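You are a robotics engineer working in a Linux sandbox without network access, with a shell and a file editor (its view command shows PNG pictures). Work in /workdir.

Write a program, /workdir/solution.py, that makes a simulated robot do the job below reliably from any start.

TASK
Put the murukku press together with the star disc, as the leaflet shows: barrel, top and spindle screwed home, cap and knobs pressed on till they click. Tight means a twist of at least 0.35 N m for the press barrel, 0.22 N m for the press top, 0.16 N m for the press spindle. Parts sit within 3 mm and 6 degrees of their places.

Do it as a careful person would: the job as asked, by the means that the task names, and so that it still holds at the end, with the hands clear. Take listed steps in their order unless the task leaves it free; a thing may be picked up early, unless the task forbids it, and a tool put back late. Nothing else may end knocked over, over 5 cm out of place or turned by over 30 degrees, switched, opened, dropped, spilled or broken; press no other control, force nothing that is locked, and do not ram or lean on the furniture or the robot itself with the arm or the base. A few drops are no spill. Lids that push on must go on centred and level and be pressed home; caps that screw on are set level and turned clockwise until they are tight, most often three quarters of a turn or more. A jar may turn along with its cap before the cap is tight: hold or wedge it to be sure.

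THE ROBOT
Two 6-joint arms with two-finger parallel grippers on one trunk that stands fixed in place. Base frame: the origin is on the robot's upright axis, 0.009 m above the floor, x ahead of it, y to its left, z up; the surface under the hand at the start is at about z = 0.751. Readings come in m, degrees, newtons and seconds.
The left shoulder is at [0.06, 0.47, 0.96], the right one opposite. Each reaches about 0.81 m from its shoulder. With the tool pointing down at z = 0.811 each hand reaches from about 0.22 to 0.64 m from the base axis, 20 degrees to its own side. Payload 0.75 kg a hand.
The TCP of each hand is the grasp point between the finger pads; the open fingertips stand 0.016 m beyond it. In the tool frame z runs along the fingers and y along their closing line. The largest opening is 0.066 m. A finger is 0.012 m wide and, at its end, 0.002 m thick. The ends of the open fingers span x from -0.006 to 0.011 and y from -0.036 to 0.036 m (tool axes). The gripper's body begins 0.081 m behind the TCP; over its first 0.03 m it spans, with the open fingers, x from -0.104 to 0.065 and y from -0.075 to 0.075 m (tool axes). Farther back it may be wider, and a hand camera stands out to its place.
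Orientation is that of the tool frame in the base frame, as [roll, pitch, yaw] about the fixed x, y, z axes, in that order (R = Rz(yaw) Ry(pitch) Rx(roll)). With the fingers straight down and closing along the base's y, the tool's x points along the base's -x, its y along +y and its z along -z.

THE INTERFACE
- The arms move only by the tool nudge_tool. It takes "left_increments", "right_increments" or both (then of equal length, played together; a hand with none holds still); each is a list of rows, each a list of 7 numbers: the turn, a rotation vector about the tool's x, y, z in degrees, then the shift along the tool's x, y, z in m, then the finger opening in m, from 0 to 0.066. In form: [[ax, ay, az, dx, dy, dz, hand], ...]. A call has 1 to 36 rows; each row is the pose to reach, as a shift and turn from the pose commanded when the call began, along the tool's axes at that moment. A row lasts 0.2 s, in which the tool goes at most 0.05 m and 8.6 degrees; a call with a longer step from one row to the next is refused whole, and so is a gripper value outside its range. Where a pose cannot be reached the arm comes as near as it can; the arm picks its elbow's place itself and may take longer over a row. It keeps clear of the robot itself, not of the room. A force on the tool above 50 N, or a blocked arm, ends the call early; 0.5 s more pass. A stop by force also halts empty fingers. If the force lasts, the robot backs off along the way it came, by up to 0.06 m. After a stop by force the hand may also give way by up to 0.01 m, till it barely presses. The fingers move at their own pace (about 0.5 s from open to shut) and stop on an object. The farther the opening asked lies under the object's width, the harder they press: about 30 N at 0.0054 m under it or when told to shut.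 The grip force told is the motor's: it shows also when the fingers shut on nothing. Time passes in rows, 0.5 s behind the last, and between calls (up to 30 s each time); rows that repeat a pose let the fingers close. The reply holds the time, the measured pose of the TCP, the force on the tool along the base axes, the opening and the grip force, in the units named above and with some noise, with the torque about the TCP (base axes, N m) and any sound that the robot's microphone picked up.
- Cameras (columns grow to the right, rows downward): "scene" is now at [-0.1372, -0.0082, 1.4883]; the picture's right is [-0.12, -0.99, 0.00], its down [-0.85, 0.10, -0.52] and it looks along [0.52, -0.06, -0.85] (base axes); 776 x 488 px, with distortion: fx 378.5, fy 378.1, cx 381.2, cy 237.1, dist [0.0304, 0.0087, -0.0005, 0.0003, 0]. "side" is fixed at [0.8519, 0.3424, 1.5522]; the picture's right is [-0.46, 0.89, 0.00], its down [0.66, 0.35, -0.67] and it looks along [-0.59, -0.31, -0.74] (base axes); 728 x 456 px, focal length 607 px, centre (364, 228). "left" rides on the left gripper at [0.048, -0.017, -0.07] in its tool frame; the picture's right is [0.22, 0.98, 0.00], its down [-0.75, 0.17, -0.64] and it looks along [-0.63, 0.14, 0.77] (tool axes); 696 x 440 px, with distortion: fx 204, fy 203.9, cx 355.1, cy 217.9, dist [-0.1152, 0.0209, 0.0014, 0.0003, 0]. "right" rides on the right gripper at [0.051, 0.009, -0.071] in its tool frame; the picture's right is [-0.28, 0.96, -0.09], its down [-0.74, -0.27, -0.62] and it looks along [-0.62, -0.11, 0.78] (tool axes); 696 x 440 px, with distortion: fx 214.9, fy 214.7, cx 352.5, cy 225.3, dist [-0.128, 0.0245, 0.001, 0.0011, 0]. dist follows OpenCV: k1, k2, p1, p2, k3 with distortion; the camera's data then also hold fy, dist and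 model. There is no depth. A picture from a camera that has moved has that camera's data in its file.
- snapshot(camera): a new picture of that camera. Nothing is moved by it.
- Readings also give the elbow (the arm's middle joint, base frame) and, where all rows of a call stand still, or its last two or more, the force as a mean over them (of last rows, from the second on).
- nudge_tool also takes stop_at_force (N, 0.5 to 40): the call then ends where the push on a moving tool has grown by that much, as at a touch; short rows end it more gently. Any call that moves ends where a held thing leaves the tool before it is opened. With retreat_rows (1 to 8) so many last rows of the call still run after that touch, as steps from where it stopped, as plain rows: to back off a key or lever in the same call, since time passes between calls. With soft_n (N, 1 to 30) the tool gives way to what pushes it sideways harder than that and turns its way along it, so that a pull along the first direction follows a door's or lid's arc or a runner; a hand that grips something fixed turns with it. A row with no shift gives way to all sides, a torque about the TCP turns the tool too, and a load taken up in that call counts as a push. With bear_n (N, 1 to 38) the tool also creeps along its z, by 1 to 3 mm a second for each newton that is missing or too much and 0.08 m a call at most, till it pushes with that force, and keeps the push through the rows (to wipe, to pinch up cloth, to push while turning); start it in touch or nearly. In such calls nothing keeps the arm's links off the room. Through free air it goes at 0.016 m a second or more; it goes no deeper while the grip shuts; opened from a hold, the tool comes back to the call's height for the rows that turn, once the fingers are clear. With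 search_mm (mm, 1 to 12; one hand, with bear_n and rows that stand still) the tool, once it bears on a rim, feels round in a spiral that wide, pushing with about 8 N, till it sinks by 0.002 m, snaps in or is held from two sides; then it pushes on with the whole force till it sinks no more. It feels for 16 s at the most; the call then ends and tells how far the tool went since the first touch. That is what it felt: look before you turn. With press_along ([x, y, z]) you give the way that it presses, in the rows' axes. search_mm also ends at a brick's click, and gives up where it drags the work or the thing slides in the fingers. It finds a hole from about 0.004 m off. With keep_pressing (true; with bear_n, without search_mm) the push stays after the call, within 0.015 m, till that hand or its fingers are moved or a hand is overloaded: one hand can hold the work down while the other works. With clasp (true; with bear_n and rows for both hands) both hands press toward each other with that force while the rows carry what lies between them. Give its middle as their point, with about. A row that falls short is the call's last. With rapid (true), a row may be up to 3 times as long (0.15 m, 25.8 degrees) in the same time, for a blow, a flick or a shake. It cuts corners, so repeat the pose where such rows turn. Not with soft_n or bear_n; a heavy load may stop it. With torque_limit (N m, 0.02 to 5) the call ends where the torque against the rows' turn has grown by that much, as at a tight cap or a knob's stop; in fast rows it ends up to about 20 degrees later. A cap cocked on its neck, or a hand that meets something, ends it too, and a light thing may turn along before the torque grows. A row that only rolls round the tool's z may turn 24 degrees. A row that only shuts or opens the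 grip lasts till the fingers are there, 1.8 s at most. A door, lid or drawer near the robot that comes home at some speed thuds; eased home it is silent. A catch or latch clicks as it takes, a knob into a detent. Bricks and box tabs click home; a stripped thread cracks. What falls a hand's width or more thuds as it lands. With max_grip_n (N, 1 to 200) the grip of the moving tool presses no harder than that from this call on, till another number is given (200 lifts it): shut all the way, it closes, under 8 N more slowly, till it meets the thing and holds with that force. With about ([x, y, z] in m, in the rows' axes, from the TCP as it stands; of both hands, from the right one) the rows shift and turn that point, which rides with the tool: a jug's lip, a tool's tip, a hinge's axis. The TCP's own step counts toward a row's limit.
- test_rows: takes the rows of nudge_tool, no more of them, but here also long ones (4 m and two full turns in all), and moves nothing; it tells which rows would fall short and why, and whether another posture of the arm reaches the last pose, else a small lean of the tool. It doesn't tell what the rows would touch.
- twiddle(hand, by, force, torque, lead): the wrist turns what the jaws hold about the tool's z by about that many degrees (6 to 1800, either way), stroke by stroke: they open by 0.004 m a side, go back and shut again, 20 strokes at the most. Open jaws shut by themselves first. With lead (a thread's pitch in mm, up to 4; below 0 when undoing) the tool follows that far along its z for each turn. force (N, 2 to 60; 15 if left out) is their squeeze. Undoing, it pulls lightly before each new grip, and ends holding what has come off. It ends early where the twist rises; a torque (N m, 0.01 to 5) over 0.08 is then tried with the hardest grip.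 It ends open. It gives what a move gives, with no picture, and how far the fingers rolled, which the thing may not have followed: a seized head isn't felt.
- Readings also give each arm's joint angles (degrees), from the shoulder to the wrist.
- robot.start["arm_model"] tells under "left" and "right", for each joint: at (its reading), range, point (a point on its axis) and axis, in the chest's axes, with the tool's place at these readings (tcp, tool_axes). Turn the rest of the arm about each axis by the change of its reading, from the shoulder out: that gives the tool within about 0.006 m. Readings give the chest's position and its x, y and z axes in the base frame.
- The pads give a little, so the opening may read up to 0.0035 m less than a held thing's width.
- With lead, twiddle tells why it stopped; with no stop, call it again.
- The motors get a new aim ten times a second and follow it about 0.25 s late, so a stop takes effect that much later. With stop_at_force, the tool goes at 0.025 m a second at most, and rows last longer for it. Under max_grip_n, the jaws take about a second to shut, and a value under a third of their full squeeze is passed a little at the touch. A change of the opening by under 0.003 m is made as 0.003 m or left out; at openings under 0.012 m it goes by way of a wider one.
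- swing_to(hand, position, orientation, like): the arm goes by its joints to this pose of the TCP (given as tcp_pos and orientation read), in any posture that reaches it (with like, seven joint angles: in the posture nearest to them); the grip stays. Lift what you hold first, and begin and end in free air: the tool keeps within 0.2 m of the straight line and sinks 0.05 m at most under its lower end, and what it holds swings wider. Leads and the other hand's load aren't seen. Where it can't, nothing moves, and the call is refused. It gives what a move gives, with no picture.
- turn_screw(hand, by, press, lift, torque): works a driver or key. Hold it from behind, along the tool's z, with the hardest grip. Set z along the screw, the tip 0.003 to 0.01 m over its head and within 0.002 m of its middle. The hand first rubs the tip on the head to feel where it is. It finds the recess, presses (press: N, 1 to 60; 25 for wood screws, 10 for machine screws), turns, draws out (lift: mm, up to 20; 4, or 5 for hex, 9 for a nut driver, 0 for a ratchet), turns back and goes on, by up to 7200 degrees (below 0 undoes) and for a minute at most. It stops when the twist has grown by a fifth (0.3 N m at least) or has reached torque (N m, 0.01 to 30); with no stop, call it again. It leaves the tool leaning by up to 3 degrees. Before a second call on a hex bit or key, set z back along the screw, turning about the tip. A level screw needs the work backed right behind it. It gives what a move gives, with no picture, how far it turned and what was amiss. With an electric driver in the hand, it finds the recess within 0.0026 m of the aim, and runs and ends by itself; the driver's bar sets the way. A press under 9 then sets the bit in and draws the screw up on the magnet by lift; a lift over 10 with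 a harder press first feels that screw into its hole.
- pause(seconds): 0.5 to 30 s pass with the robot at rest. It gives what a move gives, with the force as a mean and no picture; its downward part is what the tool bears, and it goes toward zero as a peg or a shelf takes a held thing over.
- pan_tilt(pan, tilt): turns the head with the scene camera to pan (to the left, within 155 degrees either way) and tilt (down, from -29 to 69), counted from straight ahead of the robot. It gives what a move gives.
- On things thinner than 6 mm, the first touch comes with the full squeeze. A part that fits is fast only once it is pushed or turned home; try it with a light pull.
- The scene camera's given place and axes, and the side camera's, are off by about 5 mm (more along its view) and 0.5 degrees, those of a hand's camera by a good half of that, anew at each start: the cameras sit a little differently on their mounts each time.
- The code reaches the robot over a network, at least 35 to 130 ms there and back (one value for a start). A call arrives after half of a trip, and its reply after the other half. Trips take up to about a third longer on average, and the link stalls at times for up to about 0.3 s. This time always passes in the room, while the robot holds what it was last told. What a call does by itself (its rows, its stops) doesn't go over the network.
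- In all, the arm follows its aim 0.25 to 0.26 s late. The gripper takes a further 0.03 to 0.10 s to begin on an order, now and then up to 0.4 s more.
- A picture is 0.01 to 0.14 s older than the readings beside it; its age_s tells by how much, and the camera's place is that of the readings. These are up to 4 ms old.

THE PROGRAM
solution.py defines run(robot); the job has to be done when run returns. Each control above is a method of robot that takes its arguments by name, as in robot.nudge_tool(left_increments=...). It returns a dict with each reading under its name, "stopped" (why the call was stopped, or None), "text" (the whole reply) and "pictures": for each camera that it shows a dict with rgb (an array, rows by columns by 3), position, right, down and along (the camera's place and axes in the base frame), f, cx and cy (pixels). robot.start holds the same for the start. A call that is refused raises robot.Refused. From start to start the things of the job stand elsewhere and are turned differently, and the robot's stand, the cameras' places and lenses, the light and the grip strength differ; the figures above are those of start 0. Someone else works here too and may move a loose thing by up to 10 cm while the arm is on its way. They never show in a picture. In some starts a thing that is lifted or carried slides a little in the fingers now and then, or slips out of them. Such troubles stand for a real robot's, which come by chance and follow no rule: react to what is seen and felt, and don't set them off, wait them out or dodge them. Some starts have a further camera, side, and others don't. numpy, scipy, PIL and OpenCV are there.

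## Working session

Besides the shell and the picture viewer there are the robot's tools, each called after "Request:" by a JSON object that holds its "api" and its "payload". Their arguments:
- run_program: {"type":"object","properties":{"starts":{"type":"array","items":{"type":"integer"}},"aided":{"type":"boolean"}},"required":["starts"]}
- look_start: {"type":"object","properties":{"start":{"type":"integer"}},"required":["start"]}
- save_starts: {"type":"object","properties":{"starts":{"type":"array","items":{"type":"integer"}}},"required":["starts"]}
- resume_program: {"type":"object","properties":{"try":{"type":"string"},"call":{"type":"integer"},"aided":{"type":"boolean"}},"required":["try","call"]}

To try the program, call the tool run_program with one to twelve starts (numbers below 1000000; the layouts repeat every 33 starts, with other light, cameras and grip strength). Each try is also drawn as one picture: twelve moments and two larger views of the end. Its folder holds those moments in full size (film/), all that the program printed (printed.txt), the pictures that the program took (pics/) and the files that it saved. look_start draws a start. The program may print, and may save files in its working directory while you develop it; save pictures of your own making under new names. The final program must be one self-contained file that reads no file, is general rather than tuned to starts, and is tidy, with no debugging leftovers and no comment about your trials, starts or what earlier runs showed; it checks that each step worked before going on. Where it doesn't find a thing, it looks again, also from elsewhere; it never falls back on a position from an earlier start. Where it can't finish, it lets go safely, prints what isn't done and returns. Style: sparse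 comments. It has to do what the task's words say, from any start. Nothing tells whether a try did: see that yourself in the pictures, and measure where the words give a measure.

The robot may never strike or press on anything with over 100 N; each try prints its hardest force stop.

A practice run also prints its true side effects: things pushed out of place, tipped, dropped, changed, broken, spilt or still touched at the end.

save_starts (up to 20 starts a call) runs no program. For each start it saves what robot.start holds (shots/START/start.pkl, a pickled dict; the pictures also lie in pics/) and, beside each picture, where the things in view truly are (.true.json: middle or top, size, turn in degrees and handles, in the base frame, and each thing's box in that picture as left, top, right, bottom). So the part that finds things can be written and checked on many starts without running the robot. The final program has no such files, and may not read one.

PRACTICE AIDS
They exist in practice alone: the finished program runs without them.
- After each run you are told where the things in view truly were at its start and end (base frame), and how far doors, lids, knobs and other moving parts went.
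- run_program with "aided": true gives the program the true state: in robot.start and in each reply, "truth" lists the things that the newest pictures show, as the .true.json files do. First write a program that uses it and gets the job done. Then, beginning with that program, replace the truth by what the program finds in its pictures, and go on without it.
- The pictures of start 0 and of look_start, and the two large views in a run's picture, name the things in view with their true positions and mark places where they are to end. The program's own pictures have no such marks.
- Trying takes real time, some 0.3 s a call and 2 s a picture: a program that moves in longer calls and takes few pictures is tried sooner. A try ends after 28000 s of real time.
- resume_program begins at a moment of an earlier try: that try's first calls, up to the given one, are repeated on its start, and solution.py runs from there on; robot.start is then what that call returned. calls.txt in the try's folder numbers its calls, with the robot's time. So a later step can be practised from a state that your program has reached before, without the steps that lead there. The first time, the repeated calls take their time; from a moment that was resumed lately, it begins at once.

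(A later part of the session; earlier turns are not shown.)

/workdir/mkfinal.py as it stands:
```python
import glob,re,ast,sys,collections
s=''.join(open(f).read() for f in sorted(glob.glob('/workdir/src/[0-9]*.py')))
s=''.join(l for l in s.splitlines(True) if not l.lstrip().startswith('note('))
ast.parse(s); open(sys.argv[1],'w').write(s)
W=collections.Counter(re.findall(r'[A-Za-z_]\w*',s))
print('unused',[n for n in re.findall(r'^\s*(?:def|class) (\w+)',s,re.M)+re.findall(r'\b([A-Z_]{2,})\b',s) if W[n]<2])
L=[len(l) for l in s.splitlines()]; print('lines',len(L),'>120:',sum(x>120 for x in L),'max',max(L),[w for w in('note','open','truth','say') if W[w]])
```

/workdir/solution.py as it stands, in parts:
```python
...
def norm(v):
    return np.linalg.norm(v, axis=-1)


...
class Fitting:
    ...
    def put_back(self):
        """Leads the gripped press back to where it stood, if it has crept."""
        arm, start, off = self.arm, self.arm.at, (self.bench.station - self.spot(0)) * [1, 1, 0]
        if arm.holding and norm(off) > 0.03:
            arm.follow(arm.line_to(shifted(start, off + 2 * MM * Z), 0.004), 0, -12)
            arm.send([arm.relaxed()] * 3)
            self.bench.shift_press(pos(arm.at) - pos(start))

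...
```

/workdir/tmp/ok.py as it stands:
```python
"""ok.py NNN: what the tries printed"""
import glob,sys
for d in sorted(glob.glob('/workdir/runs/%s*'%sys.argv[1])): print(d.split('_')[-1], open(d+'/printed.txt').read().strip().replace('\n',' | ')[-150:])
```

```bash
cd /workdir; python tmp/ok.py 062; for f in runs/062*/out.txt; do echo $f; grep -h -A2 BACK $f | grep -v "entry\|^--" | paste - - | cut -c1-150; done; grep -h "stroke .* None" runs/062*/out.txt | cut -c1-70
```

```text
start136 
start140 
start146 in arccos |   note('  grasp', grasp.cost, grasp.arm.name, grasp.hold[:3], np.arccos(-axis_of(grasp.tool) @ axis_of(grasp.thing.at)) / DEG, bool(rest))
start177 
start192 
start198 
start217 knob: it does not go in
start314 
runs/062_start136/out.txt
   BACK 289 [-40.  -6.] [-31.  -9.] [-2.64 -3.32 -2.9 ] 48.6 None	  TIGHT 0.559 T [ 0  0 66] y83 t0 S [ 485 -156] y-82
   BACK 536 [-13.   3.] [0. 0.] [-18.2 -12.   -7.8] 25.7 None	  TIGHT 0.54 T [  0   0 109] y-29 t0 S [ 485 -156] y-82
   BACK 685 [34.  9.] [24. 22.] [-21.28 -11.43 -12.  ] 21.2 None	  TIGHT 0.266 T [  0   0 143] y132 t0 S [ 485 -152] y-85
runs/062_start140/out.txt
   BACK 295 [-40.   7.] [-31.   4.] [ 3.67  4.2  -6.16] 47.5 None	  TIGHT 0.588 T [ 0  0 66] y124 t0 S [ 359 -130] y-88
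   BACK 497 [36. -5.] [23.  8.] [-3.24 -0.01 -4.13] 23.8 None	  TIGHT 0.365 T [  0   0 107] y-46 t0 S [ 361 -138] y-80
   BACK 627 [34.  3.] [37.  4.] [2.7 1.9 1.5] 0 stopped in row 1 (right hand): the held thing left the tool; the commanded pose is now the measured on
runs/062_start146/out.txt
   BACK 319 [-40.   4.] [-27.  -1.] [ 4.56  4.47 -6.17] 46.9 None	  TIGHT 0.667 T [ 0  0 64] y160 t0 S [373 -92] y-82
   BACK 510 [-17.   6.] [0. 0.] [0.3 0.4 2.2] 23 None	  TIGHT 0.466 T [  0   0 104] y47 t0 S [373 -92] y-82
   BACK 623 [31.  0.] [18.  9.] [-1.68  1.43 -4.63] 20.5 None	  TIGHT 0.344 T [  0   0 137] y-56 t0 S [373 -87] y-87
runs/062_start177/out.txt
   BACK 273 [-38.  -7.] [-25.  -3.] [ -8.93  12.22 -11.31] 49.3 None	  TIGHT 0.611 T [ 0  0 68] y167 t0 S [409  34] y-129
   BACK 478 [36. -0.] [34. -1.] [ 10.41 -13.22   5.8 ] 26.2 None	  TIGHT 0.609 T [  0   0 111] y104 t0 S [441  34] y-134
   BACK 655 [ 4. -1.] [0. 0.] [ 4.  -5.2  1.5] 21.5 None	  TIGHT 0.299 T [  0   0 146] y-165 t0 S [441  34] y-134
runs/062_start192/out.txt
   BACK 344 [-36.  15.] [-17.  10.] [ 3.69  3.   -5.52] 51.4 None	  TIGHT 0.542 T [ 0  0 69] y-38 t0 S [469  -2] y-130
   BACK 576 [-15.  15.] [0. 0.] [3.1 4.2 2.5] 24.8 None	  TIGHT 0.455 T [  0   0 112] y-75 t0 S [465  -9] y-134
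   BACK 750 [32.  5.] [29. 11.] [-1.1  -0.87 -0.2 ] 21.8 None	  TIGHT 0.343 T [  0   0 147] y-31 t0 S [482  -2] y-135
runs/062_start198/out.txt
   BACK 266 [-40.  -0.] [-21.  -6.] [ 3.77  3.11 -8.48] 48.3 None	  TIGHT 0.582 T [ 0  0 66] y94 t0 S [396 -36] y-85
   BACK 468 [-24.   6.] [0. 0.] [0.9 2.1 3.3] 24.4 None	  TIGHT 0.484 T [  0   0 108] y109 t0 S [396 -36] y-85
   BACK 614 [23.  6.] [0. 0.] [-12.8 -17.3  -6.4] 21.2 None	  TIGHT 0.34 T [  0   0 142] y99 t0 S [397 -36] y-86
runs/062_start217/out.txt
   BACK 270 [-39.   5.] [-30.   8.] [-0.26  0.56 -7.46] 48.3 None	  TIGHT 0.641 T [ 0  0 66] y-145 t0 S [439  84] y-122
   BACK 467 [-10.  -5.] [0. 0.] [ 6.  -7.6  4.7] 23.7 None	  TIGHT 0.447 T [  0   0 107] y1 t0 S [439  84] y-122
   BACK 593 [ 40. -12.] [ 38. -14.] [-8.17  7.28 -4.04] 20.9 None	  TIGHT 0.347 T [  0   0 141] y61 t0 S [471  73] y-128
runs/062_start314/out.txt
   BACK 289 [-35.  -6.] [-23.  -5.] [ 4.93  4.73 -5.81] 46.1 None	  TIGHT 0.641 T [ 0  0 63] y120 t0 S [492 -67] y-73
   BACK 560 [-12.   1.] [0. 0.] [ 6.1  6.2 -1.1] 22.8 None	  TIGHT 0.515 T [  0   0 103] y-71 t0 S [493 -67] y-73
   BACK 818 [33. 11.] [36. 11.] [ 1.19  0.2  -2.6 ] 19.9 None	  TIGHT 0.254 T [  0   0 136] y-61 t0 S [529 -56] y-74
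  stroke 518 0 3 10 [-0.7  1.9 -0.3] 0.471 24.6 None T [  0   0 109] y
  stroke 659 0 3 10 [-0.   0.1 -1.1] 0.354 21.1 None T [  0   0 143] y
  stroke 489 0.184 6 10 [ 0.  -1.4  0.6] 0.637 22.9 None T [  0   0 10
  stroke 256 0.299 3 10 [ 0.3 -1.7  1.8] 0.552 49.3 None T [ 0  0 68] 
  stroke 654 21.5 17 17 [ 0.   0.1 -0.6] 0.339 21.8 None T [  0   0 16
  stroke 731 1.92 15 17 [0.9 0.1 0.5] 0.46 21.8 None T [  0   0 147] y
  stroke 742 1.69 16 16 [-1.2  0.6  1.4] 0.427 19.9 None T [  0   0 13
```

```bash
cd /workdir && cat > tmp/e.py <<'E'
from tmp.ed import *
sub('70','''        """Leads the gripped press back to where it stood, if it has crept."""''','''        """Leads the press back to where it stood, if it has crept. Gripped above its barrel, it would tip."""''')
sub('70',"if arm.holding and norm(off) > 0.03:","if self.kind == 'barrel' and arm.holding and norm(off) > 0.025:")
E
PYTHONPATH=. python tmp/e.py; python mkfinal.py solution.py; python -m pyflakes solution.py 2>&1 | head; grep -n "def turn_along" -A75 solution.py
```

```text
unused ['SIFT', 'RANSAC']
lines 2360 >120: 0 max 120 ['open']
python3.13: No module named pyflakes
2126:    def turn_along(self, path, free, limit):
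2127-        """Turns the gripped part, bit by bit once it may come tight: a stand that turns along rolls away on its rim.
2128-        Tells if it met resistance."""
2129-        arm = self.arm
2130-        return any(arm.follow(bit, 1, 4, torque_limit=limit) or arm.twist(self.spot(0)) > limit + 0.1
2131-                   or norm(step_between(arm.at, arm.tool(bit[-1]))[:2]) > 4.5 * MM
2132-                   for bit in np.split(path, range(max(free, 4), len(path) - 1, 3)))
2133-
2134-    def put_back(self):
2135-        """Leads the press back to where it stood, if it has crept. Gripped above its barrel, it would tip."""
2136-        arm, start, off = self.arm, self.arm.at, (self.bench.station - self.spot(0)) * [1, 1, 0]
2137-        if self.kind == 'barrel' and arm.holding and norm(off) > 0.025:
2138-            arm.follow(arm.line_to(shifted(start, off + 2 * MM * Z), 0.004), 0, -12)
2139-            arm.send([arm.relaxed()] * 3)
2140-            self.bench.shift_press(pos(arm.at) - pos(start))
2141-
2142-    def screw(self):
2143-        """Turns the part, stroke by stroke, down its thread. Returns the twist that it took in the end."""
2144-        bench, (pitch, ledge, width, tight, *_), home = self.bench, THREADS[self.kind], self.seat.home
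2145-        width, height = width * MM * bench.scale, self.offset(self.part)[1]
2146-        opening, far = min(width + 0.014, WIDE), self.part.height - ledge * MM + 0.008
2147-        self.clear()
2148-        arm, stroke = self.arm, _ = plan_strokes(bench, self.part, ledge, opening)
2149-        done = self.straddle(stroke, height, opening, far)
2150-        # The twist is read true only with the wrist in the plane of the arm.
2151-        aside = np.cross(axis_of(stroke), unit(self.spot(0) - arm.shoulder))[:, 2]
2152-        probe = np.argmin(abs(aside[1:-1]) - 1e-4 * np.arange(len(stroke) - 2))
2153-        lead, counted, limit, best, tries, snug = pitch * STRIDE / 360, height, tight + 0.05, 0, 0, False
2154-        for _ in range(60):
2155-            to_go = int((min(height, counted + 1) - home) / lead)
2156-            ending = snug or to_go < probe + 8
2157-            last = probe if ending else min(len(stroke) - 1, to_go)
2158-            first = last if snug else max(last - max(to_go, 10), 0)
2159-            back = np.linspace(done, first, abs(done - first) + 1).round().astype(int)
2160-            arm.track(arm.solve(shifted(stroke[back], self.spot(height + 4)), 1), 0)
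2161-            lift = self.take_hold(shifted(stroke[first], self.spot(height)), width, opening)
2162-            height, counted = height + lift, counted + lift
2163-            sunk = lead * np.arange(last - first + 1)
2164-            path = arm.solve(shifted(stroke[first:last + 1], self.spot(height) - np.outer(sunk, MM * Z)), 1)
2165-            stopped = not snug and self.turn_along(path, to_go - int(1.2 / lead), limit)
2166-            reached = norm(path - arm.q).argmin()
2167-            height, counted, done = height - sunk[reached], min(counted, height) - 0.7 * sunk[reached], first + reached
2168-            due = snug or ending and not stopped and (min(height, counted + 1) < home - 0.3
2169-                                                      or arm.twist(self.spot(0)) > 0.13)
2170-            twist = self.tighten(tight + 0.17) if due else 0
2171-            best, tries = max(best, twist), tries + (twist > min(tight - 0.03, 0.2))
2172-            fast = twist > tight + 0.17 - 0.04 * tries or tries > 3
2173-            if fast:
2174-                self.put_back()
2175-            arm.grip(opening)
2176-            arm.anchor()
2177-            if fast or counted < home - 1 - 1.5 * pitch:
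2178-                break
2179-            snug, limit = stopped and height < home + 1.5, limit + 0.07 * stopped
2180-            part = self.part.moved(pose(self.spot(max(height, home))))
2181-            views = self.views([part])
2182-            part = part.moved(pose(self.spot(max(height, home))))
2183-            self.part = part.fitted(views, np.array([0.1, 0.1, 2]) * MM, others=bench.press)
2184-            height = np.clip(self.offset(self.part)[1], home, self.seat.entry)
2185-        draw_back(arm, opening, plan_entry(bench, arm, shifted(stroke[[done]], self.spot(height + 4)), opening, far)[1])
2186-        self.part = self.part.moved(pose(self.spot(max(height, home))))
2187-        bench.placed = [self.part]
2188-        return best
2189-
2190-    def tighten(self, wanted):
2191-        """Twists the gripped part, bearing down harder while the stand turns along. Returns the twist that it took."""
2192-        *_, most, ramp = THREADS[self.kind]
2193-        arm, foot, start, twists, push = self.arm, self.spot(0), self.arm.at, [0, 0], most / 3
2194-        ahead = arm.relaxed() - arm.q
2195-        for step in range(16):
2196-            tool = turned(start, about(2, -1.25 * step * DEG), foot)
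2197-            drift = pos(arm.at) - pos(tool)
2198-            q = arm.solve(shifted(tool, max(drift[2], -6 * MM) * Z), 1)
2199-            force = -push * Z - 0.5 * drift * [1, 1, 0] / MM
2200-            if arm.send([q + ahead + arm.bending(q, np.r_[force, 0, 0, 0])] * 4):
2201-                break
```

Request:
{"api": "run_program", "payload": {"starts": [330,335,340,345,350,355,360]}}

```text
start 330: the program ran to its end; ended at 1544 s after 950 calls; force stops 0; side effects: none; picture: runs/063_start330/film.png
truly, at the start (base frame, m): press stand middle [0.413, -0.03, 0.79], turned -84.0 degrees; star disc middle [0.329, 0.19, 0.77], turned -84.0 degrees; press piston middle [0.389, 0.383, 0.788], turned 20.0 degrees; cross handle middle [0.466, -0.204, 0.772], turned 30.0 degrees; press barrel middle [0.428, 0.273, 0.797], turned -17.0 degrees; press top middle [0.448, 0.1, 0.776], turned -23.0 degrees; press spindle middle [0.308, -0.079, 0.761], turned 145.0 degrees; spindle cap middle [0.331, -0.365, 0.757], turned 45.0 degrees; wooden knob middle [0.489, -0.323, 0.771], turned -129.0 degrees; wooden knob middle [0.428, -0.299, 0.771], turned 114.0 degrees; spindle board middle [0.417, -0.233, 0.77], turned -94.0 degrees; ribbon disc middle [0.332, 0.107, 0.77], turned -92.0 degrees; pinhole disc middle [0.336, 0.27, 0.77], turned -92.0 degrees; disc board middle [0.387, 0.187, 0.76], turned -92.0 degrees; murukku leaflet middle [0.6, 0.104, 0.884], turned -90.0 degrees; big kneading bowl middle [0.754, -0.207, 0.806], turned -90.0 degrees
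truly, at the end (base frame, m): press stand middle [0.412, -0.03, 0.79], turned -90.0 degrees; star disc middle [0.413, -0.031, 0.817], turned 142.0 degrees; press piston middle [0.412, -0.031, 0.855], turned -110.0 degrees; cross handle middle [0.412, -0.031, 0.965], turned 46.0 degrees; press barrel middle [0.412, -0.03, 0.856], turned 79.0 degrees; press top middle [0.412, -0.03, 0.898], turned 106.0 degrees; press spindle middle [0.412, -0.03, 0.932], turned 46.0 degrees; spindle cap middle [0.412, -0.03, 0.972], turned -174.0 degrees; wooden knob middle [0.375, -0.069, 0.977], turned -99.0 degrees; wooden knob middle [0.449, 0.008, 0.977], turned -173.0 degrees; press lever middle [0.455, 0.697, 0.819], turned to -0.0 degrees (shut 0.0, open 140.0); press plate middle [0.429, 0.674, 0.785], turned to -0.0 degrees (shut 0.0, open 112.0); puri press middle [0.428, 0.674, 0.785], turned -51.0 degrees; pinhole disc middle [0.336, 0.27, 0.77], turned -92.0 degrees; bottle cap middle [0.564, -0.515, 0.769], turned -14.0 degrees; spindle board middle [0.418, -0.234, 0.771], turned -94.0 degrees
truly, parts that move: press lever turns from 0 (shut) to 140 (open) degrees: -0 at the start, -0 to -0 on the way, -0 at the end; press plate turns from 0 (shut) to 112 (open) degrees: -0 at the start, -0 to -0 on the way, -0 at the end
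The press is put together.

start 335: the program ran to its end; ended at 1740 s after 1051 calls; force stops 0; side effects: none; picture: runs/063_start335/film.png
truly, at the start (base frame, m): press stand middle [0.455, -0.081, 0.803], turned -90.0 degrees; star disc middle [0.38, 0.109, 0.786], turned 83.0 degrees; press piston middle [0.475, 0.105, 0.809], turned 77.0 degrees; cross handle middle [0.626, -0.399, 0.778], turned 94.0 degrees; press barrel middle [0.497, 0.276, 0.792], turned 19.0 degrees; press top middle [0.464, 0.042, 0.79], turned 127.0 degrees; press spindle middle [0.355, -0.116, 0.776], turned -152.0 degrees; spindle cap middle [0.354, -0.046, 0.773], turned -21.0 degrees; wooden knob middle [0.39, -0.277, 0.78], turned -138.0 degrees; wooden knob middle [0.507, -0.192, 0.778], turned 112.0 degrees; pinhole disc middle [0.364, 0.182, 0.786], turned -82.0 degrees; ribbon disc middle [0.386, 0.036, 0.786], turned -82.0 degrees; disc board middle [0.423, 0.116, 0.776], turned -82.0 degrees; murukku leaflet middle [0.632, 0.047, 0.9], turned -82.0 degrees; spindle board middle [0.487, -0.323, 0.785], turned -86.0 degrees
truly, at the end (base frame, m): press stand middle [0.452, -0.086, 0.803], turned -137.0 degrees; star disc middle [0.453, -0.085, 0.829], turned 50.0 degrees; press piston middle [0.452, -0.086, 0.864], turned 1.0 degrees; cross handle middle [0.452, -0.086, 0.968], turned -49.0 degrees; press barrel middle [0.452, -0.086, 0.865], turned 16.0 degrees; press top middle [0.452, -0.086, 0.904], turned 34.0 degrees; press spindle middle [0.452, -0.086, 0.936], turned 132.0 degrees; spindle cap middle [0.452, -0.086, 0.973], turned -14.0 degrees; wooden knob middle [0.42, -0.048, 0.978], turned 3.0 degrees; wooden knob middle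 [0.485, -0.124, 0.978], turned -84.0 degrees; press lever middle [0.403, 0.603, 0.835], turned to -0.0 degrees (shut 0.0, open 140.0); press plate middle [0.387, 0.572, 0.8], turned to -0.0 degrees (shut 0.0, open 112.0); puri press middle [0.385, 0.572, 0.801], turned -30.0 degrees; spindle board middle [0.491, -0.32, 0.785], turned -87.0 degrees; pinhole disc middle [0.364, 0.182, 0.786], turned -82.0 degrees
truly, parts that move: press lever turns from 0 (shut) to 140 (open) degrees: -0 at the start, -0 to -0 on the way, -0 at the end; press plate turns from 0 (shut) to 112 (open) degrees: -0 at the start, -0 to -0 on the way, -0 at the end
The press is put together.

start 340: the program ran to its end; ended at 1976 s after 1184 calls; force stops 0; side effects: none; picture: runs/063_start340/film.png
truly, at the start (base frame, m): press stand middle [0.508, 0.048, 0.803], turned -98.0 degrees; star disc middle [0.4, 0.248, 0.785], turned -73.0 degrees; press piston middle [0.482, 0.266, 0.81], turned -87.0 degrees; cross handle middle [0.629, -0.203, 0.785], turned 6.0 degrees; press barrel middle [0.409, 0.414, 0.792], turned 4.0 degrees; press top middle [0.489, 0.2, 0.79], turned -130.0 degrees; press spindle middle [0.458, -0.267, 0.775], turned -94.0 degrees; spindle cap middle [0.512, -0.363, 0.771], turned 59.0 degrees; wooden knob middle [0.424, -0.114, 0.776], turned -3.0 degrees; wooden knob middle [0.558, -0.238, 0.785], turned -16.0 degrees; pinhole disc middle [0.389, 0.323, 0.785], turned -78.0 degrees; ribbon disc middle [0.422, 0.176, 0.785], turned -78.0 degrees; disc board middle [0.453, 0.259, 0.775], turned -78.0 degrees; murukku leaflet middle [0.666, 0.206, 0.898], turned -78.0 degrees; spindle board middle [0.556, -0.152, 0.784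], turned -88.0 degrees
truly, at the end (base frame, m): press stand middle [0.493, 0.05, 0.803], turned -113.0 degrees; star disc middle [0.495, 0.048, 0.829], turned 163.0 degrees; press piston middle [0.494, 0.05, 0.866], turned 169.0 degrees; cross handle middle [0.494, 0.049, 0.974], turned 9.0 degrees; press barrel middle [0.493, 0.05, 0.867], turned -59.0 degrees; press top middle [0.493, 0.05, 0.908], turned -18.0 degrees; press spindle middle [0.493, 0.05, 0.941], turned -52.0 degrees; spindle cap middle [0.493, 0.05, 0.98], turned 159.0 degrees; wooden knob middle [0.545, 0.057, 0.985], turned -131.0 degrees; wooden knob middle [0.442, 0.042, 0.985], turned -148.0 degrees; pinhole disc middle [0.389, 0.323, 0.785], turned -78.0 degrees; press lever middle [0.427, 0.717, 0.833], turned to -0.0 degrees (shut 0.0, open 140.0); press plate middle [0.393, 0.71, 0.799], turned to -0.0 degrees (shut 0.0, open 112.0); puri press middle [0.392, 0.711, 0.799], turned -80.0 degrees; disc board middle [0.453, 0.259, 0.775], turned -78.0 degrees
truly, parts that move: press lever turns from 0 (shut) to 140 (open) degrees: -0 at the start, -0 to -0 on the way, -0 at the end; press plate turns from 0 (shut) to 112 (open) degrees: -0 at the start, -0 to -0 on the way, -0 at the end
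The press is put together.

start 345: the program ran to its end; ended at 1627 s after 936 calls; force stops 0; side effects: none; picture: runs/063_start345/film.png
truly, at the start (base frame, m): press stand middle [0.409, -0.154, 0.801], turned -87.0 degrees; star disc middle [0.374, 0.053, 0.783], turned 108.0 degrees; press piston middle [0.405, 0.226, 0.799], turned 112.0 degrees; cross handle middle [0.302, -0.479, 0.776], turned -79.0 degrees; press barrel middle [0.479, 0.114, 0.808], turned -179.0 degrees; press top middle [0.457, -0.02, 0.788], turned -171.0 degrees; press spindle middle [0.443, -0.277, 0.78], turned 48.0 degrees; spindle cap middle [0.398, -0.345, 0.778], turned -20.0 degrees; wooden knob middle [0.304, -0.274, 0.776], turned -118.0 degrees; wooden knob middle [0.343, -0.551, 0.775], turned -109.0 degrees; pinhole disc middle [0.372, 0.135, 0.783], turned -90.0 degrees; ribbon disc middle [0.371, -0.029, 0.783], turned -90.0 degrees; disc board middle [0.42, 0.053, 0.773], turned -90.0 degrees; murukku leaflet middle [0.617, -0.051, 0.897], turned -91.0 degrees; spindle board middle [0.426, -0.378, 0.783], turned -98.0 degrees
truly, at the end (base frame, m): press stand middle [0.409, -0.156, 0.801], turned -92.0 degrees; star disc middle [0.409, -0.155, 0.827], turned 106.0 degrees; press piston middle [0.409, -0.155, 0.862], turned 20.0 degrees; cross handle middle [0.409, -0.156, 0.967], turned -149.0 degrees; press barrel middle [0.409, -0.156, 0.863], turned -19.0 degrees; press top middle [0.409, -0.156, 0.903], turned -39.0 degrees; press spindle middle [0.409, -0.156, 0.935], turned 34.0 degrees; spindle cap middle [0.409, -0.156, 0.973], turned -108.0 degrees; wooden knob middle [0.366, -0.182, 0.978], turned 174.0 degrees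; wooden knob middle [0.452, -0.13, 0.978], turned -17.0 degrees; press lever middle [0.489, 0.507, 0.832], turned to -0.0 degrees (shut 0.0, open 140.0); press plate middle [0.455, 0.516, 0.798], turned to -0.0 degrees (shut 0.0, open 112.0); puri press middle [0.454, 0.517, 0.799], turned -106.0 degrees; spindle board middle [0.426, -0.378, 0.783], turned -98.0 degrees; bottle cap middle [0.563, -0.651, 0.783], turned -38.0 degrees
truly, parts that move: press lever turns from 0 (shut) to 140 (open) degrees: -0 at the start, -0 to -0 on the way, -0 at the end; press plate turns from 0 (shut) to 112 (open) degrees: -0 at the start, -0 to -0 on the way, -0 at the end
piston: it is not seen in the fingers
The press is put together.

start 350: the program ran to its end; ended at 1503 s after 890 calls; force stops 0; side effects: none; picture: runs/063_start350/film.png
truly, at the start (base frame, m): press stand middle [0.378, -0.14, 0.798], turned -86.0 degrees; star disc middle [0.339, 0.096, 0.776], turned -94.0 degrees; press piston middle [0.418, 0.105, 0.803], turned 26.0 degrees; cross handle middle [0.441, -0.422, 0.779], turned -69.0 degrees; press barrel middle [0.446, 0.209, 0.79], turned 57.0 degrees; press top middle [0.405, 0.024, 0.783], turned -3.0 degrees; press spindle middle [0.323, -0.487, 0.769], turned -91.0 degrees; spindle cap middle [0.27, -0.126, 0.765], turned 134.0 degrees; wooden knob middle [0.464, -0.283, 0.779], turned 144.0 degrees; wooden knob middle [0.261, -0.446, 0.779], turned -99.0 degrees; ribbon disc middle [0.333, 0.022, 0.776], turned -93.0 degrees; disc board middle [0.385, 0.09, 0.766], turned -93.0 degrees; pinhole disc middle [0.341, 0.164, 0.776], turned -93.0 degrees; murukku leaflet middle [0.575, -0.026, 0.891],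 turned -95.0 degrees; spindle board middle [0.385, -0.373, 0.778], turned -108.0 degrees; big kneading bowl middle [0.701, -0.35, 0.813], turned -95.0 degrees
truly, at the end (base frame, m): press stand middle [0.376, -0.136, 0.798], turned -143.0 degrees; star disc middle [0.375, -0.136, 0.826], turned -109.0 degrees; press piston middle [0.376, -0.136, 0.865], turned -53.0 degrees; cross handle middle [0.376, -0.136, 0.979], turned -175.0 degrees; press barrel middle [0.376, -0.136, 0.866], turned -159.0 degrees; press top middle [0.376, -0.136, 0.909], turned 133.0 degrees; press spindle middle [0.376, -0.136, 0.944], turned 6.0 degrees; spindle cap middle [0.376, -0.136, 0.985], turned -112.0 degrees; wooden knob middle [0.322, -0.141, 0.991], turned -155.0 degrees; wooden knob middle [0.431, -0.131, 0.991], turned -73.0 degrees; press lever middle [0.486, 0.576, 0.826], turned to -0.0 degrees (shut 0.0, open 140.0); press plate middle [0.458, 0.555, 0.792], turned to -0.0 degrees (shut 0.0, open 112.0); puri press middle [0.457, 0.555, 0.793], turned -54.0 degrees; spindle board middle [0.38, -0.372, 0.778], turned -107.0 degrees; bottle cap middle [0.478, -0.64, 0.777], turned 27.0 degrees
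truly, parts that move: press lever turns from 0 (shut) to 140 (open) degrees: -0 at the start, -0 to -0 on the way, -0 at the end; press plate turns from 0 (shut) to 112 (open) degrees: -0 at the start, -0 to -0 on the way, -0 at the end
The press is put together.

start 355: the program ran to its end; ended at 1867 s after 1166 calls; force stops 0; side effects: none; picture: runs/063_start355/film.png
truly, at the start (base frame, m): press stand middle [0.384, -0.03, 0.804], turned -78.0 degrees; star disc middle [0.329, 0.184, 0.783], turned 91.0 degrees; press piston middle [0.432, 0.198, 0.81], turned 20.0 degrees; cross handle middle [0.394, -0.393, 0.777], turned 149.0 degrees; press barrel middle [0.347, 0.372, 0.793], turned 135.0 degrees; press top middle [0.436, 0.108, 0.789], turned -89.0 degrees; press spindle middle [0.509, -0.272, 0.781], turned 11.0 degrees; spindle cap middle [0.539, -0.172, 0.771], turned -110.0 degrees; wooden knob middle [0.337, -0.302, 0.785], turned -178.0 degrees; wooden knob middle [0.538, -0.219, 0.777], turned -1.0 degrees; ribbon disc middle [0.337, 0.108, 0.783], turned -85.0 degrees; disc board middle [0.378, 0.195, 0.773], turned -85.0 degrees; pinhole disc middle [0.322, 0.273, 0.783], turned -85.0 degrees; murukku leaflet middle [0.583, 0.115, 0.898], turned -85.0 degrees; spindle board middle [0.416, -0.234, 0.785], turned -85.0 degrees
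truly, at the end (base frame, m): press stand middle [0.375, -0.03, 0.804], turned -146.0 degrees; star disc middle [0.375, -0.031, 0.832], turned -103.0 degrees; press piston middle [0.374, -0.031, 0.87], turned 6.0 degrees; cross handle middle [0.375, -0.03, 0.982], turned 8.0 degrees; press barrel middle [0.375, -0.03, 0.871], turned -68.0 degrees; press top middle [0.375, -0.03, 0.914], turned 42.0 degrees; press spindle middle [0.375, -0.03, 0.948], turned 69.0 degrees; spindle cap middle [0.375, -0.03, 0.989], turned -62.0 degrees; wooden knob middle [0.321, -0.037, 0.994], turned 43.0 degrees; wooden knob middle [0.428, -0.023, 0.994], turned -99.0 degrees; press lever middle [0.406, 0.647, 0.833], turned to -0.0 degrees (shut 0.0, open 140.0); press plate middle [0.378, 0.669, 0.799], turned to -0.0 degrees (shut 0.0, open 112.0); puri press middle [0.379, 0.67, 0.799], turned -131.0 degrees; pinhole disc middle [0.322, 0.273, 0.783], turned -85.0 degrees; bottle cap middle [0.59, -0.504, 0.783], turned -12.0 degrees; spindle board middle [0.416, -0.234, 0.785], turned -85.0 degrees
truly, parts that move: press lever turns from 0 (shut) to 140 (open) degrees: -0 at the start, -0 to -0 on the way, -0 at the end; press plate turns from 0 (shut) to 112 (open) degrees: -0 at the start, -0 to -0 on the way, -0 at the end
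The press is put together.

start 360: the program ran to its end; ended at 1677 s after 1028 calls; force stops 0; side effects: none; picture: runs/063_start360/film.png
truly, at the start (base frame, m): press stand middle [0.41, -0.164, 0.804], turned -95.0 degrees; star disc middle [0.36, 0.052, 0.783], turned 94.0 degrees; press piston middle [0.443, 0.123, 0.81], turned 30.0 degrees; cross handle middle [0.397, -0.543, 0.782], turned -55.0 degrees; press barrel middle [0.451, 0.234, 0.793], turned 98.0 degrees; press top middle [0.446, -0.006, 0.789], turned -36.0 degrees; press spindle middle [0.346, -0.405, 0.783], turned -127.0 degrees; spindle cap middle [0.521, -0.317, 0.771], turned -33.0 degrees; wooden knob middle [0.291, -0.146, 0.776], turned -95.0 degrees; wooden knob middle [0.342, -0.531, 0.776], turned -71.0 degrees; pinhole disc middle [0.355, 0.134, 0.783], turned -90.0 degrees; disc board middle [0.403, 0.053, 0.773], turned -90.0 degrees; ribbon disc middle [0.354, -0.028, 0.782], turned -90.0 degrees; murukku leaflet middle [0.599, -0.046, 0.897], turned -90.0 degrees; spindle board middle [0.398, -0.391, 0.784], turned -93.0 degrees
truly, at the end (base frame, m): press stand middle [0.409, -0.164, 0.804], turned -96.0 degrees; star disc middle [0.409, -0.164, 0.833], turned 100.0 degrees; press piston middle [0.409, -0.164, 0.872], turned 67.0 degrees; cross handle middle [0.41, -0.164, 0.988], turned 9.0 degrees; press barrel middle [0.409, -0.164, 0.873], turned -155.0 degrees; press top middle [0.409, -0.164, 0.917], turned 30.0 degrees; press spindle middle [0.409, -0.164, 0.953], turned -110.0 degrees; spindle cap middle [0.409, -0.164, 0.995], turned 5.0 degrees; wooden knob middle [0.465, -0.155, 1.0], turned -96.0 degrees; wooden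 knob middle [0.355, -0.173, 1.0], turned -139.0 degrees; press lever middle [0.453, 0.533, 0.832], turned to -0.0 degrees (shut 0.0, open 140.0); press plate middle [0.423, 0.515, 0.798], turned to -0.0 degrees (shut 0.0, open 112.0); puri press middle [0.422, 0.516, 0.798], turned -61.0 degrees; spindle board middle [0.398, -0.391, 0.784], turned -93.0 degrees; bottle cap middle [0.557, -0.643, 0.782], turned -19.0 degrees
truly, parts that move: press lever turns from 0 (shut) to 140 (open) degrees: -0 at the start, -0 to -0 on the way, -0 at the end; press plate turns from 0 (shut) to 112 (open) degrees: -0 at the start, -0 to -0 on the way, -0 at the end
The press is put together.
```

Request:
{"api": "run_program", "payload": {"starts": [364,369,374,380,385,391,395]}}

```text
start 364: the program ran to its end; ended at 1808 s after 1017 calls; force stops 0; side effects: none; picture: runs/064_start364/film.png
truly, at the start (base frame, m): press stand middle [0.407, 0.057, 0.798], turned -95.0 degrees; star disc middle [0.378, 0.277, 0.775], turned 87.0 degrees; press piston middle [0.468, 0.286, 0.803], turned -93.0 degrees; cross handle middle [0.42, -0.091, 0.779], turned 39.0 degrees; press barrel middle [0.471, 0.386, 0.789], turned 25.0 degrees; press top middle [0.472, 0.199, 0.782], turned 104.0 degrees; press spindle middle [0.379, -0.278, 0.774], turned -163.0 degrees; spindle cap middle [0.461, -0.318, 0.764], turned 63.0 degrees; wooden knob middle [0.474, -0.25, 0.778], turned 82.0 degrees; wooden knob middle [0.347, -0.046, 0.778], turned 152.0 degrees; spindle board middle [0.415, -0.163, 0.777], turned -99.0 degrees; ribbon disc middle [0.368, 0.204, 0.774], turned -95.0 degrees; disc board middle [0.423, 0.273, 0.765], turned -95.0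 degrees; pinhole disc middle [0.383, 0.352, 0.775], turned -95.0 degrees; murukku leaflet middle [0.624, 0.166, 0.89], turned -92.0 degrees
truly, at the end (base frame, m): press stand middle [0.402, 0.058, 0.798], turned -98.0 degrees; star disc middle [0.403, 0.058, 0.826], turned -57.0 degrees; press piston middle [0.402, 0.058, 0.866], turned 171.0 degrees; cross handle middle [0.402, 0.058, 0.982], turned 12.0 degrees; press barrel middle [0.402, 0.058, 0.867], turned 71.0 degrees; press top middle [0.402, 0.058, 0.911], turned -88.0 degrees; press spindle middle [0.402, 0.058, 0.946], turned 14.0 degrees; spindle cap middle [0.402, 0.058, 0.988], turned 22.0 degrees; wooden knob middle [0.456, 0.07, 0.994], turned -135.0 degrees; wooden knob middle [0.347, 0.046, 0.994], turned -126.0 degrees; pinhole disc middle [0.383, 0.352, 0.775], turned -95.0 degrees; press lever middle [0.496, 0.713, 0.825], turned to -0.0 degrees (shut 0.0, open 140.0); bottle cap middle [0.562, -0.451, 0.776], turned -56.0 degrees; disc board middle [0.423, 0.273, 0.765], turned -95.0 degrees; press plate middle [0.473, 0.739, 0.791], turned to -0.0 degrees (shut 0.0, open 112.0); puri press middle [0.473, 0.74, 0.791], turned -140.0 degrees
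truly, parts that move: press lever turns from 0 (shut) to 140 (open) degrees: -0 at the start, -0 to -0 on the way, -0 at the end; press plate turns from 0 (shut) to 112 (open) degrees: -0 at the start, -0 to -0 on the way, -0 at the end
spindle: stopped in row 8 (right hand): the held thing left the tool; the commanded pose is now the measured one
The press is put together.

start 369: the program ran to its end; ended at 1889 s after 1093 calls; force stops 2, the hardest at 50 N; side effects: none; picture: runs/064_start369/film.png
truly, at the start (base frame, m): press stand middle [0.423, 0.034, 0.793], turned -95.0 degrees; star disc middle [0.373, 0.252, 0.772], turned 77.0 degrees; press piston middle [0.491, 0.217, 0.798], turned 92.0 degrees; cross handle middle [0.42, -0.31, 0.774], turned 94.0 degrees; press barrel middle [0.5, 0.3, 0.8], turned 1.0 degrees; press top middle [0.453, 0.168, 0.778], turned -162.0 degrees; press spindle middle [0.312, -0.15, 0.77], turned -139.0 degrees; spindle cap middle [0.31, 0.224, 0.76], turned 15.0 degrees; wooden knob middle [0.516, -0.277, 0.766], turned -117.0 degrees; wooden knob middle [0.284, -0.304, 0.765], turned -136.0 degrees; spindle board middle [0.392, -0.187, 0.773], turned -96.0 degrees; ribbon disc middle [0.369, 0.167, 0.772], turned -95.0 degrees; disc board middle [0.429, 0.243, 0.762], turned -95.0 degrees; pinhole disc middle [0.383, 0.328, 0.772], turned -95.0 degrees; murukku leaflet middle [0.617, 0.128, 0.887], turned -95.0 degrees
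truly, at the end (base frame, m): press stand middle [0.421, 0.035, 0.793], turned -99.0 degrees; star disc middle [0.422, 0.035, 0.82], turned -67.0 degrees; press piston middle [0.421, 0.036, 0.858], turned 115.0 degrees; cross handle middle [0.421, 0.035, 0.969], turned 13.0 degrees; press barrel middle [0.421, 0.035, 0.859], turned -66.0 degrees; press top middle [0.421, 0.035, 0.901], turned -130.0 degrees; press spindle middle [0.421, 0.035, 0.935], turned -102.0 degrees; spindle cap middle [0.421, 0.035, 0.975], turned -65.0 degrees; wooden knob middle [0.473, 0.047, 0.981], turned -88.0 degrees; wooden knob middle [0.369, 0.023, 0.981], turned 177.0 degrees; pinhole disc middle [0.383, 0.328, 0.772], turned -95.0 degrees; bottle cap middle [0.521, -0.49, 0.772], turned -13.0 degrees; press lever middle [0.534, 0.685, 0.822], turned to -0.0 degrees (shut 0.0, open 140.0); press plate middle [0.499, 0.691, 0.788], turned to -0.0 degrees (shut 0.0, open 112.0); puri press middle [0.499, 0.693, 0.788], turned -102.0 degrees; disc board middle [0.429, 0.243, 0.762], turned -95.0 degrees
truly, parts that move: press lever turns from 0 (shut) to 140 (open) degrees: -0 at the start, -0 to -0 on the way, -0 at the end; press plate turns from 0 (shut) to 112 (open) degrees: -0 at the start, -0 to -0 on the way, -0 at the end
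The press is put together.

start 374: the program ran to its end; ended at 2005 s after 1163 calls; force stops 0; side effects: none; picture: runs/064_start374/film.png
truly, at the start (base frame, m): press stand middle [0.42, 0.08, 0.795], turned -80.0 degrees; star disc middle [0.303, 0.298, 0.772], turned -83.0 degrees; press piston middle [0.306, 0.066, 0.793], turned 177.0 degrees; cross handle middle [0.484, -0.248, 0.775], turned -164.0 degrees; press barrel middle [0.368, 0.434, 0.787], turned 75.0 degrees; press top middle [0.394, 0.226, 0.779], turned 173.0 degrees; press spindle middle [0.541, -0.084, 0.768], turned 43.0 degrees; spindle cap middle [0.574, -0.132, 0.76], turned -170.0 degrees; wooden knob middle [0.582, -0.19, 0.766], turned -84.0 degrees; wooden knob middle [0.443, -0.205, 0.775], turned -177.0 degrees; murukku leaflet middle [0.581, 0.228, 0.886], turned -80.0 degrees; ribbon disc middle [0.319, 0.218, 0.772], turned -82.0 degrees; disc board middle [0.357, 0.302, 0.762], turned -82.0 degrees; pinhole disc middle [0.296, 0.371, 0.772], turned -82.0 degrees; spindle board middle [0.441, -0.137, 0.774], turned -80.0 degrees
truly, at the end (base frame, m): press stand middle [0.42, 0.081, 0.795], turned -81.0 degrees; star disc middle [0.42, 0.08, 0.824], turned 62.0 degrees; press piston middle [0.421, 0.081, 0.864], turned 136.0 degrees; cross handle middle [0.42, 0.08, 0.984], turned -116.0 degrees; press barrel middle [0.42, 0.081, 0.866], turned 22.0 degrees; press top middle [0.42, 0.081, 0.911], turned 119.0 degrees; press spindle middle [0.42, 0.081, 0.947], turned 65.0 degrees; spindle cap middle [0.42, 0.081, 0.99], turned -104.0 degrees; wooden knob middle [0.445, 0.132, 0.996], turned -138.0 degrees; wooden knob middle [0.395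, 0.029, 0.996], turned -174.0 degrees; pinhole disc middle [0.296, 0.371, 0.772], turned -82.0 degrees; press lever middle [0.344, 0.719, 0.821], turned to -0.0 degrees (shut 0.0, open 140.0); press plate middle [0.319, 0.743, 0.787], turned to -0.0 degrees (shut 0.0, open 112.0); disc board middle [0.357, 0.302, 0.762], turned -82.0 degrees; puri press middle [0.319, 0.744, 0.788], turned -135.0 degrees; ribbon disc middle [0.318, 0.222, 0.772], turned -83.0 degrees
truly, parts that move: press lever turns from 0 (shut) to 140 (open) degrees: -0 at the start, -0 to -0 on the way, -0 at the end; press plate turns from 0 (shut) to 112 (open) degrees: -0 at the start, -0 to -0 on the way, -0 at the end
disc: it slipped out of the fingers
disc: it slipped out of the fingers
The press is put together.

start 380: the program ran to its end; ended at 2071 s after 1217 calls; force stops 0; side effects: none; picture: runs/064_start380/film.png
truly, at the start (base frame, m): press stand middle [0.516, -0.059, 0.806], turned -69.0 degrees; star disc middle [0.405, 0.146, 0.787], turned 113.0 degrees; press piston middle [0.502, 0.098, 0.812], turned 91.0 degrees; cross handle middle [0.516, -0.383, 0.789], turned 39.0 degrees; press barrel middle [0.503, 0.319, 0.795], turned -61.0 degrees; press top middle [0.346, 0.301, 0.785], turned 22.0 degrees; press spindle middle [0.702, -0.219, 0.779], turned 169.0 degrees; spindle cap middle [0.519, -0.32, 0.783], turned -26.0 degrees; wooden knob middle [0.466, -0.292, 0.784], turned -176.0 degrees; wooden knob middle [0.689, -0.312, 0.78], turned -85.0 degrees; pinhole disc middle [0.388, 0.215, 0.787], turned -75.0 degrees; ribbon disc middle [0.426, 0.067, 0.787], turned -75.0 degrees; disc board middle [0.452, 0.153, 0.777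], turned -75.0 degrees; murukku leaflet middle [0.667, 0.108, 0.902], turned -75.0 degrees
truly, at the end (base frame, m): press stand middle [0.516, -0.057, 0.806], turned -70.0 degrees; star disc middle [0.516, -0.058, 0.832], turned 45.0 degrees; press piston middle [0.517, -0.057, 0.868], turned 22.0 degrees; cross handle middle [0.516, -0.057, 0.974], turned -158.0 degrees; press barrel middle [0.516, -0.057, 0.869], turned 120.0 degrees; press top middle [0.516, -0.057, 0.909], turned -69.0 degrees; press spindle middle [0.516, -0.057, 0.942], turned -158.0 degrees; spindle cap middle [0.516, -0.057, 0.98], turned -65.0 degrees; wooden knob middle [0.563, -0.038, 0.985], turned -121.0 degrees; wooden knob middle [0.468, -0.076, 0.985], turned -118.0 degrees; press lever middle [0.388, 0.58, 0.837], turned to -0.0 degrees (shut 0.0, open 140.0); press plate middle [0.359, 0.599, 0.803], turned to -0.0 degrees (shut 0.0, open 112.0); puri press middle [0.359, 0.6, 0.803], turned -125.0 degrees; pinhole disc middle [0.388, 0.215, 0.787], turned -75.0 degrees
truly, parts that move: press lever turns from 0 (shut) to 140 (open) degrees: -0 at the start, -0 to -0 on the way, -0 at the end; press plate turns from 0 (shut) to 112 (open) degrees: -0 at the start, -0 to -0 on the way, -0 at the end
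spindle: stopped in row 2 (right hand): the held thing left the tool; the commanded pose is now the measured one
The press is put together.

start 385: the program ran to its end; ended at 1590 s after 908 calls; force stops 0; side effects: none; picture: runs/064_start385/film.png
truly, at the start (base frame, m): press stand middle [0.42, -0.059, 0.79], turned -69.0 degrees; star disc middle [0.38, 0.16, 0.771], turned -91.0 degrees; press piston middle [0.51, 0.327, 0.788], turned 14.0 degrees; cross handle middle [0.477, -0.242, 0.772], turned -158.0 degrees; press barrel middle [0.463, 0.232, 0.798], turned 172.0 degrees; press top middle [0.464, 0.118, 0.776], turned 172.0 degrees; press spindle middle [0.549, -0.342, 0.762], turned 24.0 degrees; spindle cap middle [0.326, -0.409, 0.758], turned 18.0 degrees; wooden knob middle [0.535, -0.262, 0.763], turned -71.0 degrees; wooden knob middle [0.297, -0.342, 0.763], turned -100.0 degrees; ribbon disc middle [0.374, 0.088, 0.771], turned -91.0 degrees; disc board middle [0.428, 0.158, 0.761], turned -91.0 degrees; pinhole disc middle [0.376, 0.23, 0.771], turned -91.0 degrees; murukku leaflet middle [0.631, 0.049, 0.885], turned -93.0 degrees; spindle board middle [0.422, -0.277, 0.771], turned -92.0 degrees
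truly, at the end (base frame, m): press stand middle [0.419, -0.059, 0.79], turned -69.0 degrees; star disc middle [0.418, -0.058, 0.817], turned 173.0 degrees; press piston middle [0.419, -0.058, 0.854], turned -80.0 degrees; cross handle middle [0.419, -0.059, 0.964], turned -145.0 degrees; press barrel middle [0.419, -0.059, 0.856], turned -100.0 degrees; press top middle [0.419, -0.059, 0.897], turned 14.0 degrees; press spindle middle [0.419, -0.059, 0.931], turned 94.0 degrees; spindle cap middle [0.419, -0.059, 0.971], turned 156.0 degrees; wooden knob middle [0.376, -0.089, 0.976], turned 106.0 degrees; wooden knob middle [0.463, -0.028, 0.976], turned -101.0 degrees; press lever middle [0.514, 0.594, 0.819], turned to -0.0 degrees (shut 0.0, open 140.0); press plate middle [0.484, 0.613, 0.785], turned to -0.0 degrees (shut 0.0, open 112.0); puri press middle [0.484, 0.614, 0.786], turned -124.0 degrees; bottle cap middle [0.561, -0.566, 0.77], turned -24.0 degrees; pinhole disc middle [0.376, 0.23, 0.771], turned -91.0 degrees; spindle board middle [0.421, -0.273, 0.771], turned -92.0 degrees
truly, parts that move: press lever turns from 0 (shut) to 140 (open) degrees: -0 at the start, -0 to -0 on the way, -0 at the end; press plate turns from 0 (shut) to 112 (open) degrees: -0 at the start, -0 to -0 on the way, -0 at the end
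The press is put together.

start 391: the program ran to its end; ended at 1622 s after 910 calls; force stops 0; side effects: none; picture: runs/064_start391/film.png
truly, at the start (base frame, m): press stand middle [0.456, -0.149, 0.799], turned -81.0 degrees; star disc middle [0.362, 0.034, 0.78], turned -88.0 degrees; press piston middle [0.443, 0.064, 0.806], turned 115.0 degrees; cross handle middle [0.555, -0.512, 0.773], turned -10.0 degrees; press barrel middle [0.424, 0.224, 0.788], turned 89.0 degrees; press top middle [0.471, -0.001, 0.785], turned 172.0 degrees; press spindle middle [0.415, -0.374, 0.779], turned -177.0 degrees; spindle cap middle [0.44, -0.43, 0.775], turned -104.0 degrees; wooden knob middle [0.557, -0.341, 0.78], turned -38.0 degrees; wooden knob middle [0.591, -0.413, 0.772], turned -112.0 degrees; ribbon disc middle [0.378, -0.034, 0.78], turned -80.0 degrees; pinhole disc middle [0.352, 0.109, 0.78], turned -80.0 degrees; disc board middle [0.417, 0.046, 0.77], turned -80.0 degrees; spindle board middle [0.467, -0.362, 0.78], turned -80.0 degrees; murukku leaflet middle [0.626, -0.01, 0.893], turned -81.0 degrees; bottle cap middle [0.684, -0.613, 0.779], turned -5.0 degrees
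truly, at the end (base frame, m): press stand middle [0.456, -0.148, 0.799], turned -81.0 degrees; star disc middle [0.457, -0.148, 0.827], turned -120.0 degrees; press piston middle [0.456, -0.148, 0.866], turned 145.0 degrees; cross handle middle [0.456, -0.148, 0.979], turned 17.0 degrees; press barrel middle [0.456, -0.148, 0.867], turned -42.0 degrees; press top middle [0.456, -0.148, 0.91], turned -50.0 degrees; press spindle middle [0.456, -0.148, 0.944], turned 17.0 degrees; spindle cap middle [0.456, -0.148, 0.985], turned 24.0 degrees; wooden knob middle [0.508, -0.132, 0.991], turned -108.0 degrees; wooden knob middle [0.405, -0.164, 0.991], turned -140.0 degrees; press lever middle [0.409, 0.522, 0.828], turned to -0.0 degrees (shut 0.0, open 140.0); press plate middle [0.376, 0.512, 0.794], turned to -0.0 degrees (shut 0.0, open 112.0); puri press middle [0.375, 0.513, 0.794], turned -76.0 degrees; spindle board middle [0.467, -0.362, 0.78], turned -80.0 degrees
truly, parts that move: press lever turns from 0 (shut) to 140 (open) degrees: -0 at the start, -0 to -0 on the way, -0 at the end; press plate turns from 0 (shut) to 112 (open) degrees: -0 at the start, -0 to -0 on the way, -0 at the end
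The press is put together.

start 395: the program ran to its end; ended at 1681 s after 1028 calls; force stops 0; side effects: none; picture: runs/064_start395/film.png
truly, at the start (base frame, m): press stand middle [0.362, -0.032, 0.804], turned -80.0 degrees; star disc middle [0.329, 0.191, 0.783], turned -113.0 degrees; press piston middle [0.434, 0.182, 0.81], turned 13.0 degrees; cross handle middle [0.354, -0.358, 0.785], turned -61.0 degrees; press barrel middle [0.441, 0.349, 0.792], turned -26.0 degrees; press top middle [0.395, 0.115, 0.789], turned -57.0 degrees; press spindle middle [0.483, -0.182, 0.778], turned 43.0 degrees; spindle cap middle [0.261, -0.388, 0.771], turned 111.0 degrees; wooden knob middle [0.337, -0.164, 0.784], turned 62.0 degrees; wooden knob middle [0.255, -0.151, 0.776], turned 98.0 degrees; pinhole disc middle [0.343, 0.267, 0.783], turned -97.0 degrees; disc board middle [0.38, 0.188, 0.773], turned -97.0 degrees; ribbon disc middle [0.325, 0.12, 0.783], turned -97.0 degrees; spindle board middle [0.365, -0.246, 0.784], turned -101.0 degrees; murukku leaflet middle [0.583, 0.079, 0.897], turned -93.0 degrees
truly, at the end (base frame, m): press stand middle [0.361, -0.033, 0.804], turned -85.0 degrees; star disc middle [0.362, -0.033, 0.832], turned 125.0 degrees; press piston middle [0.361, -0.033, 0.871], turned -74.0 degrees; cross handle middle [0.361, -0.033, 0.985], turned -132.0 degrees; press barrel middle [0.361, -0.033, 0.872], turned -124.0 degrees; press top middle [0.361, -0.033, 0.915], turned -65.0 degrees; press spindle middle [0.361, -0.033, 0.95], turned 106.0 degrees; spindle cap middle [0.361, -0.033, 0.991], turned 30.0 degrees; wooden knob middle [0.324, -0.073, 0.997], turned -79.0 degrees; wooden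 knob middle [0.398, 0.008, 0.997], turned -79.0 degrees; press lever middle [0.47, 0.668, 0.832], turned to -0.0 degrees (shut 0.0, open 140.0); press plate middle [0.441, 0.648, 0.798], turned to -0.0 degrees (shut 0.0, open 112.0); puri press middle [0.44, 0.649, 0.798], turned -57.0 degrees; bottle cap middle [0.498, -0.53, 0.783], turned -45.0 degrees; pinhole disc middle [0.343, 0.267, 0.783], turned -97.0 degrees; spindle board middle [0.365, -0.246, 0.784], turned -101.0 degrees
truly, parts that move: press lever turns from 0 (shut) to 140 (open) degrees: -0 at the start, -0 to -0 on the way, -0 at the end; press plate turns from 0 (shut) to 112 (open) degrees: -0 at the start, -0 to -0 on the way, -0 at the end
The press is put together.
```

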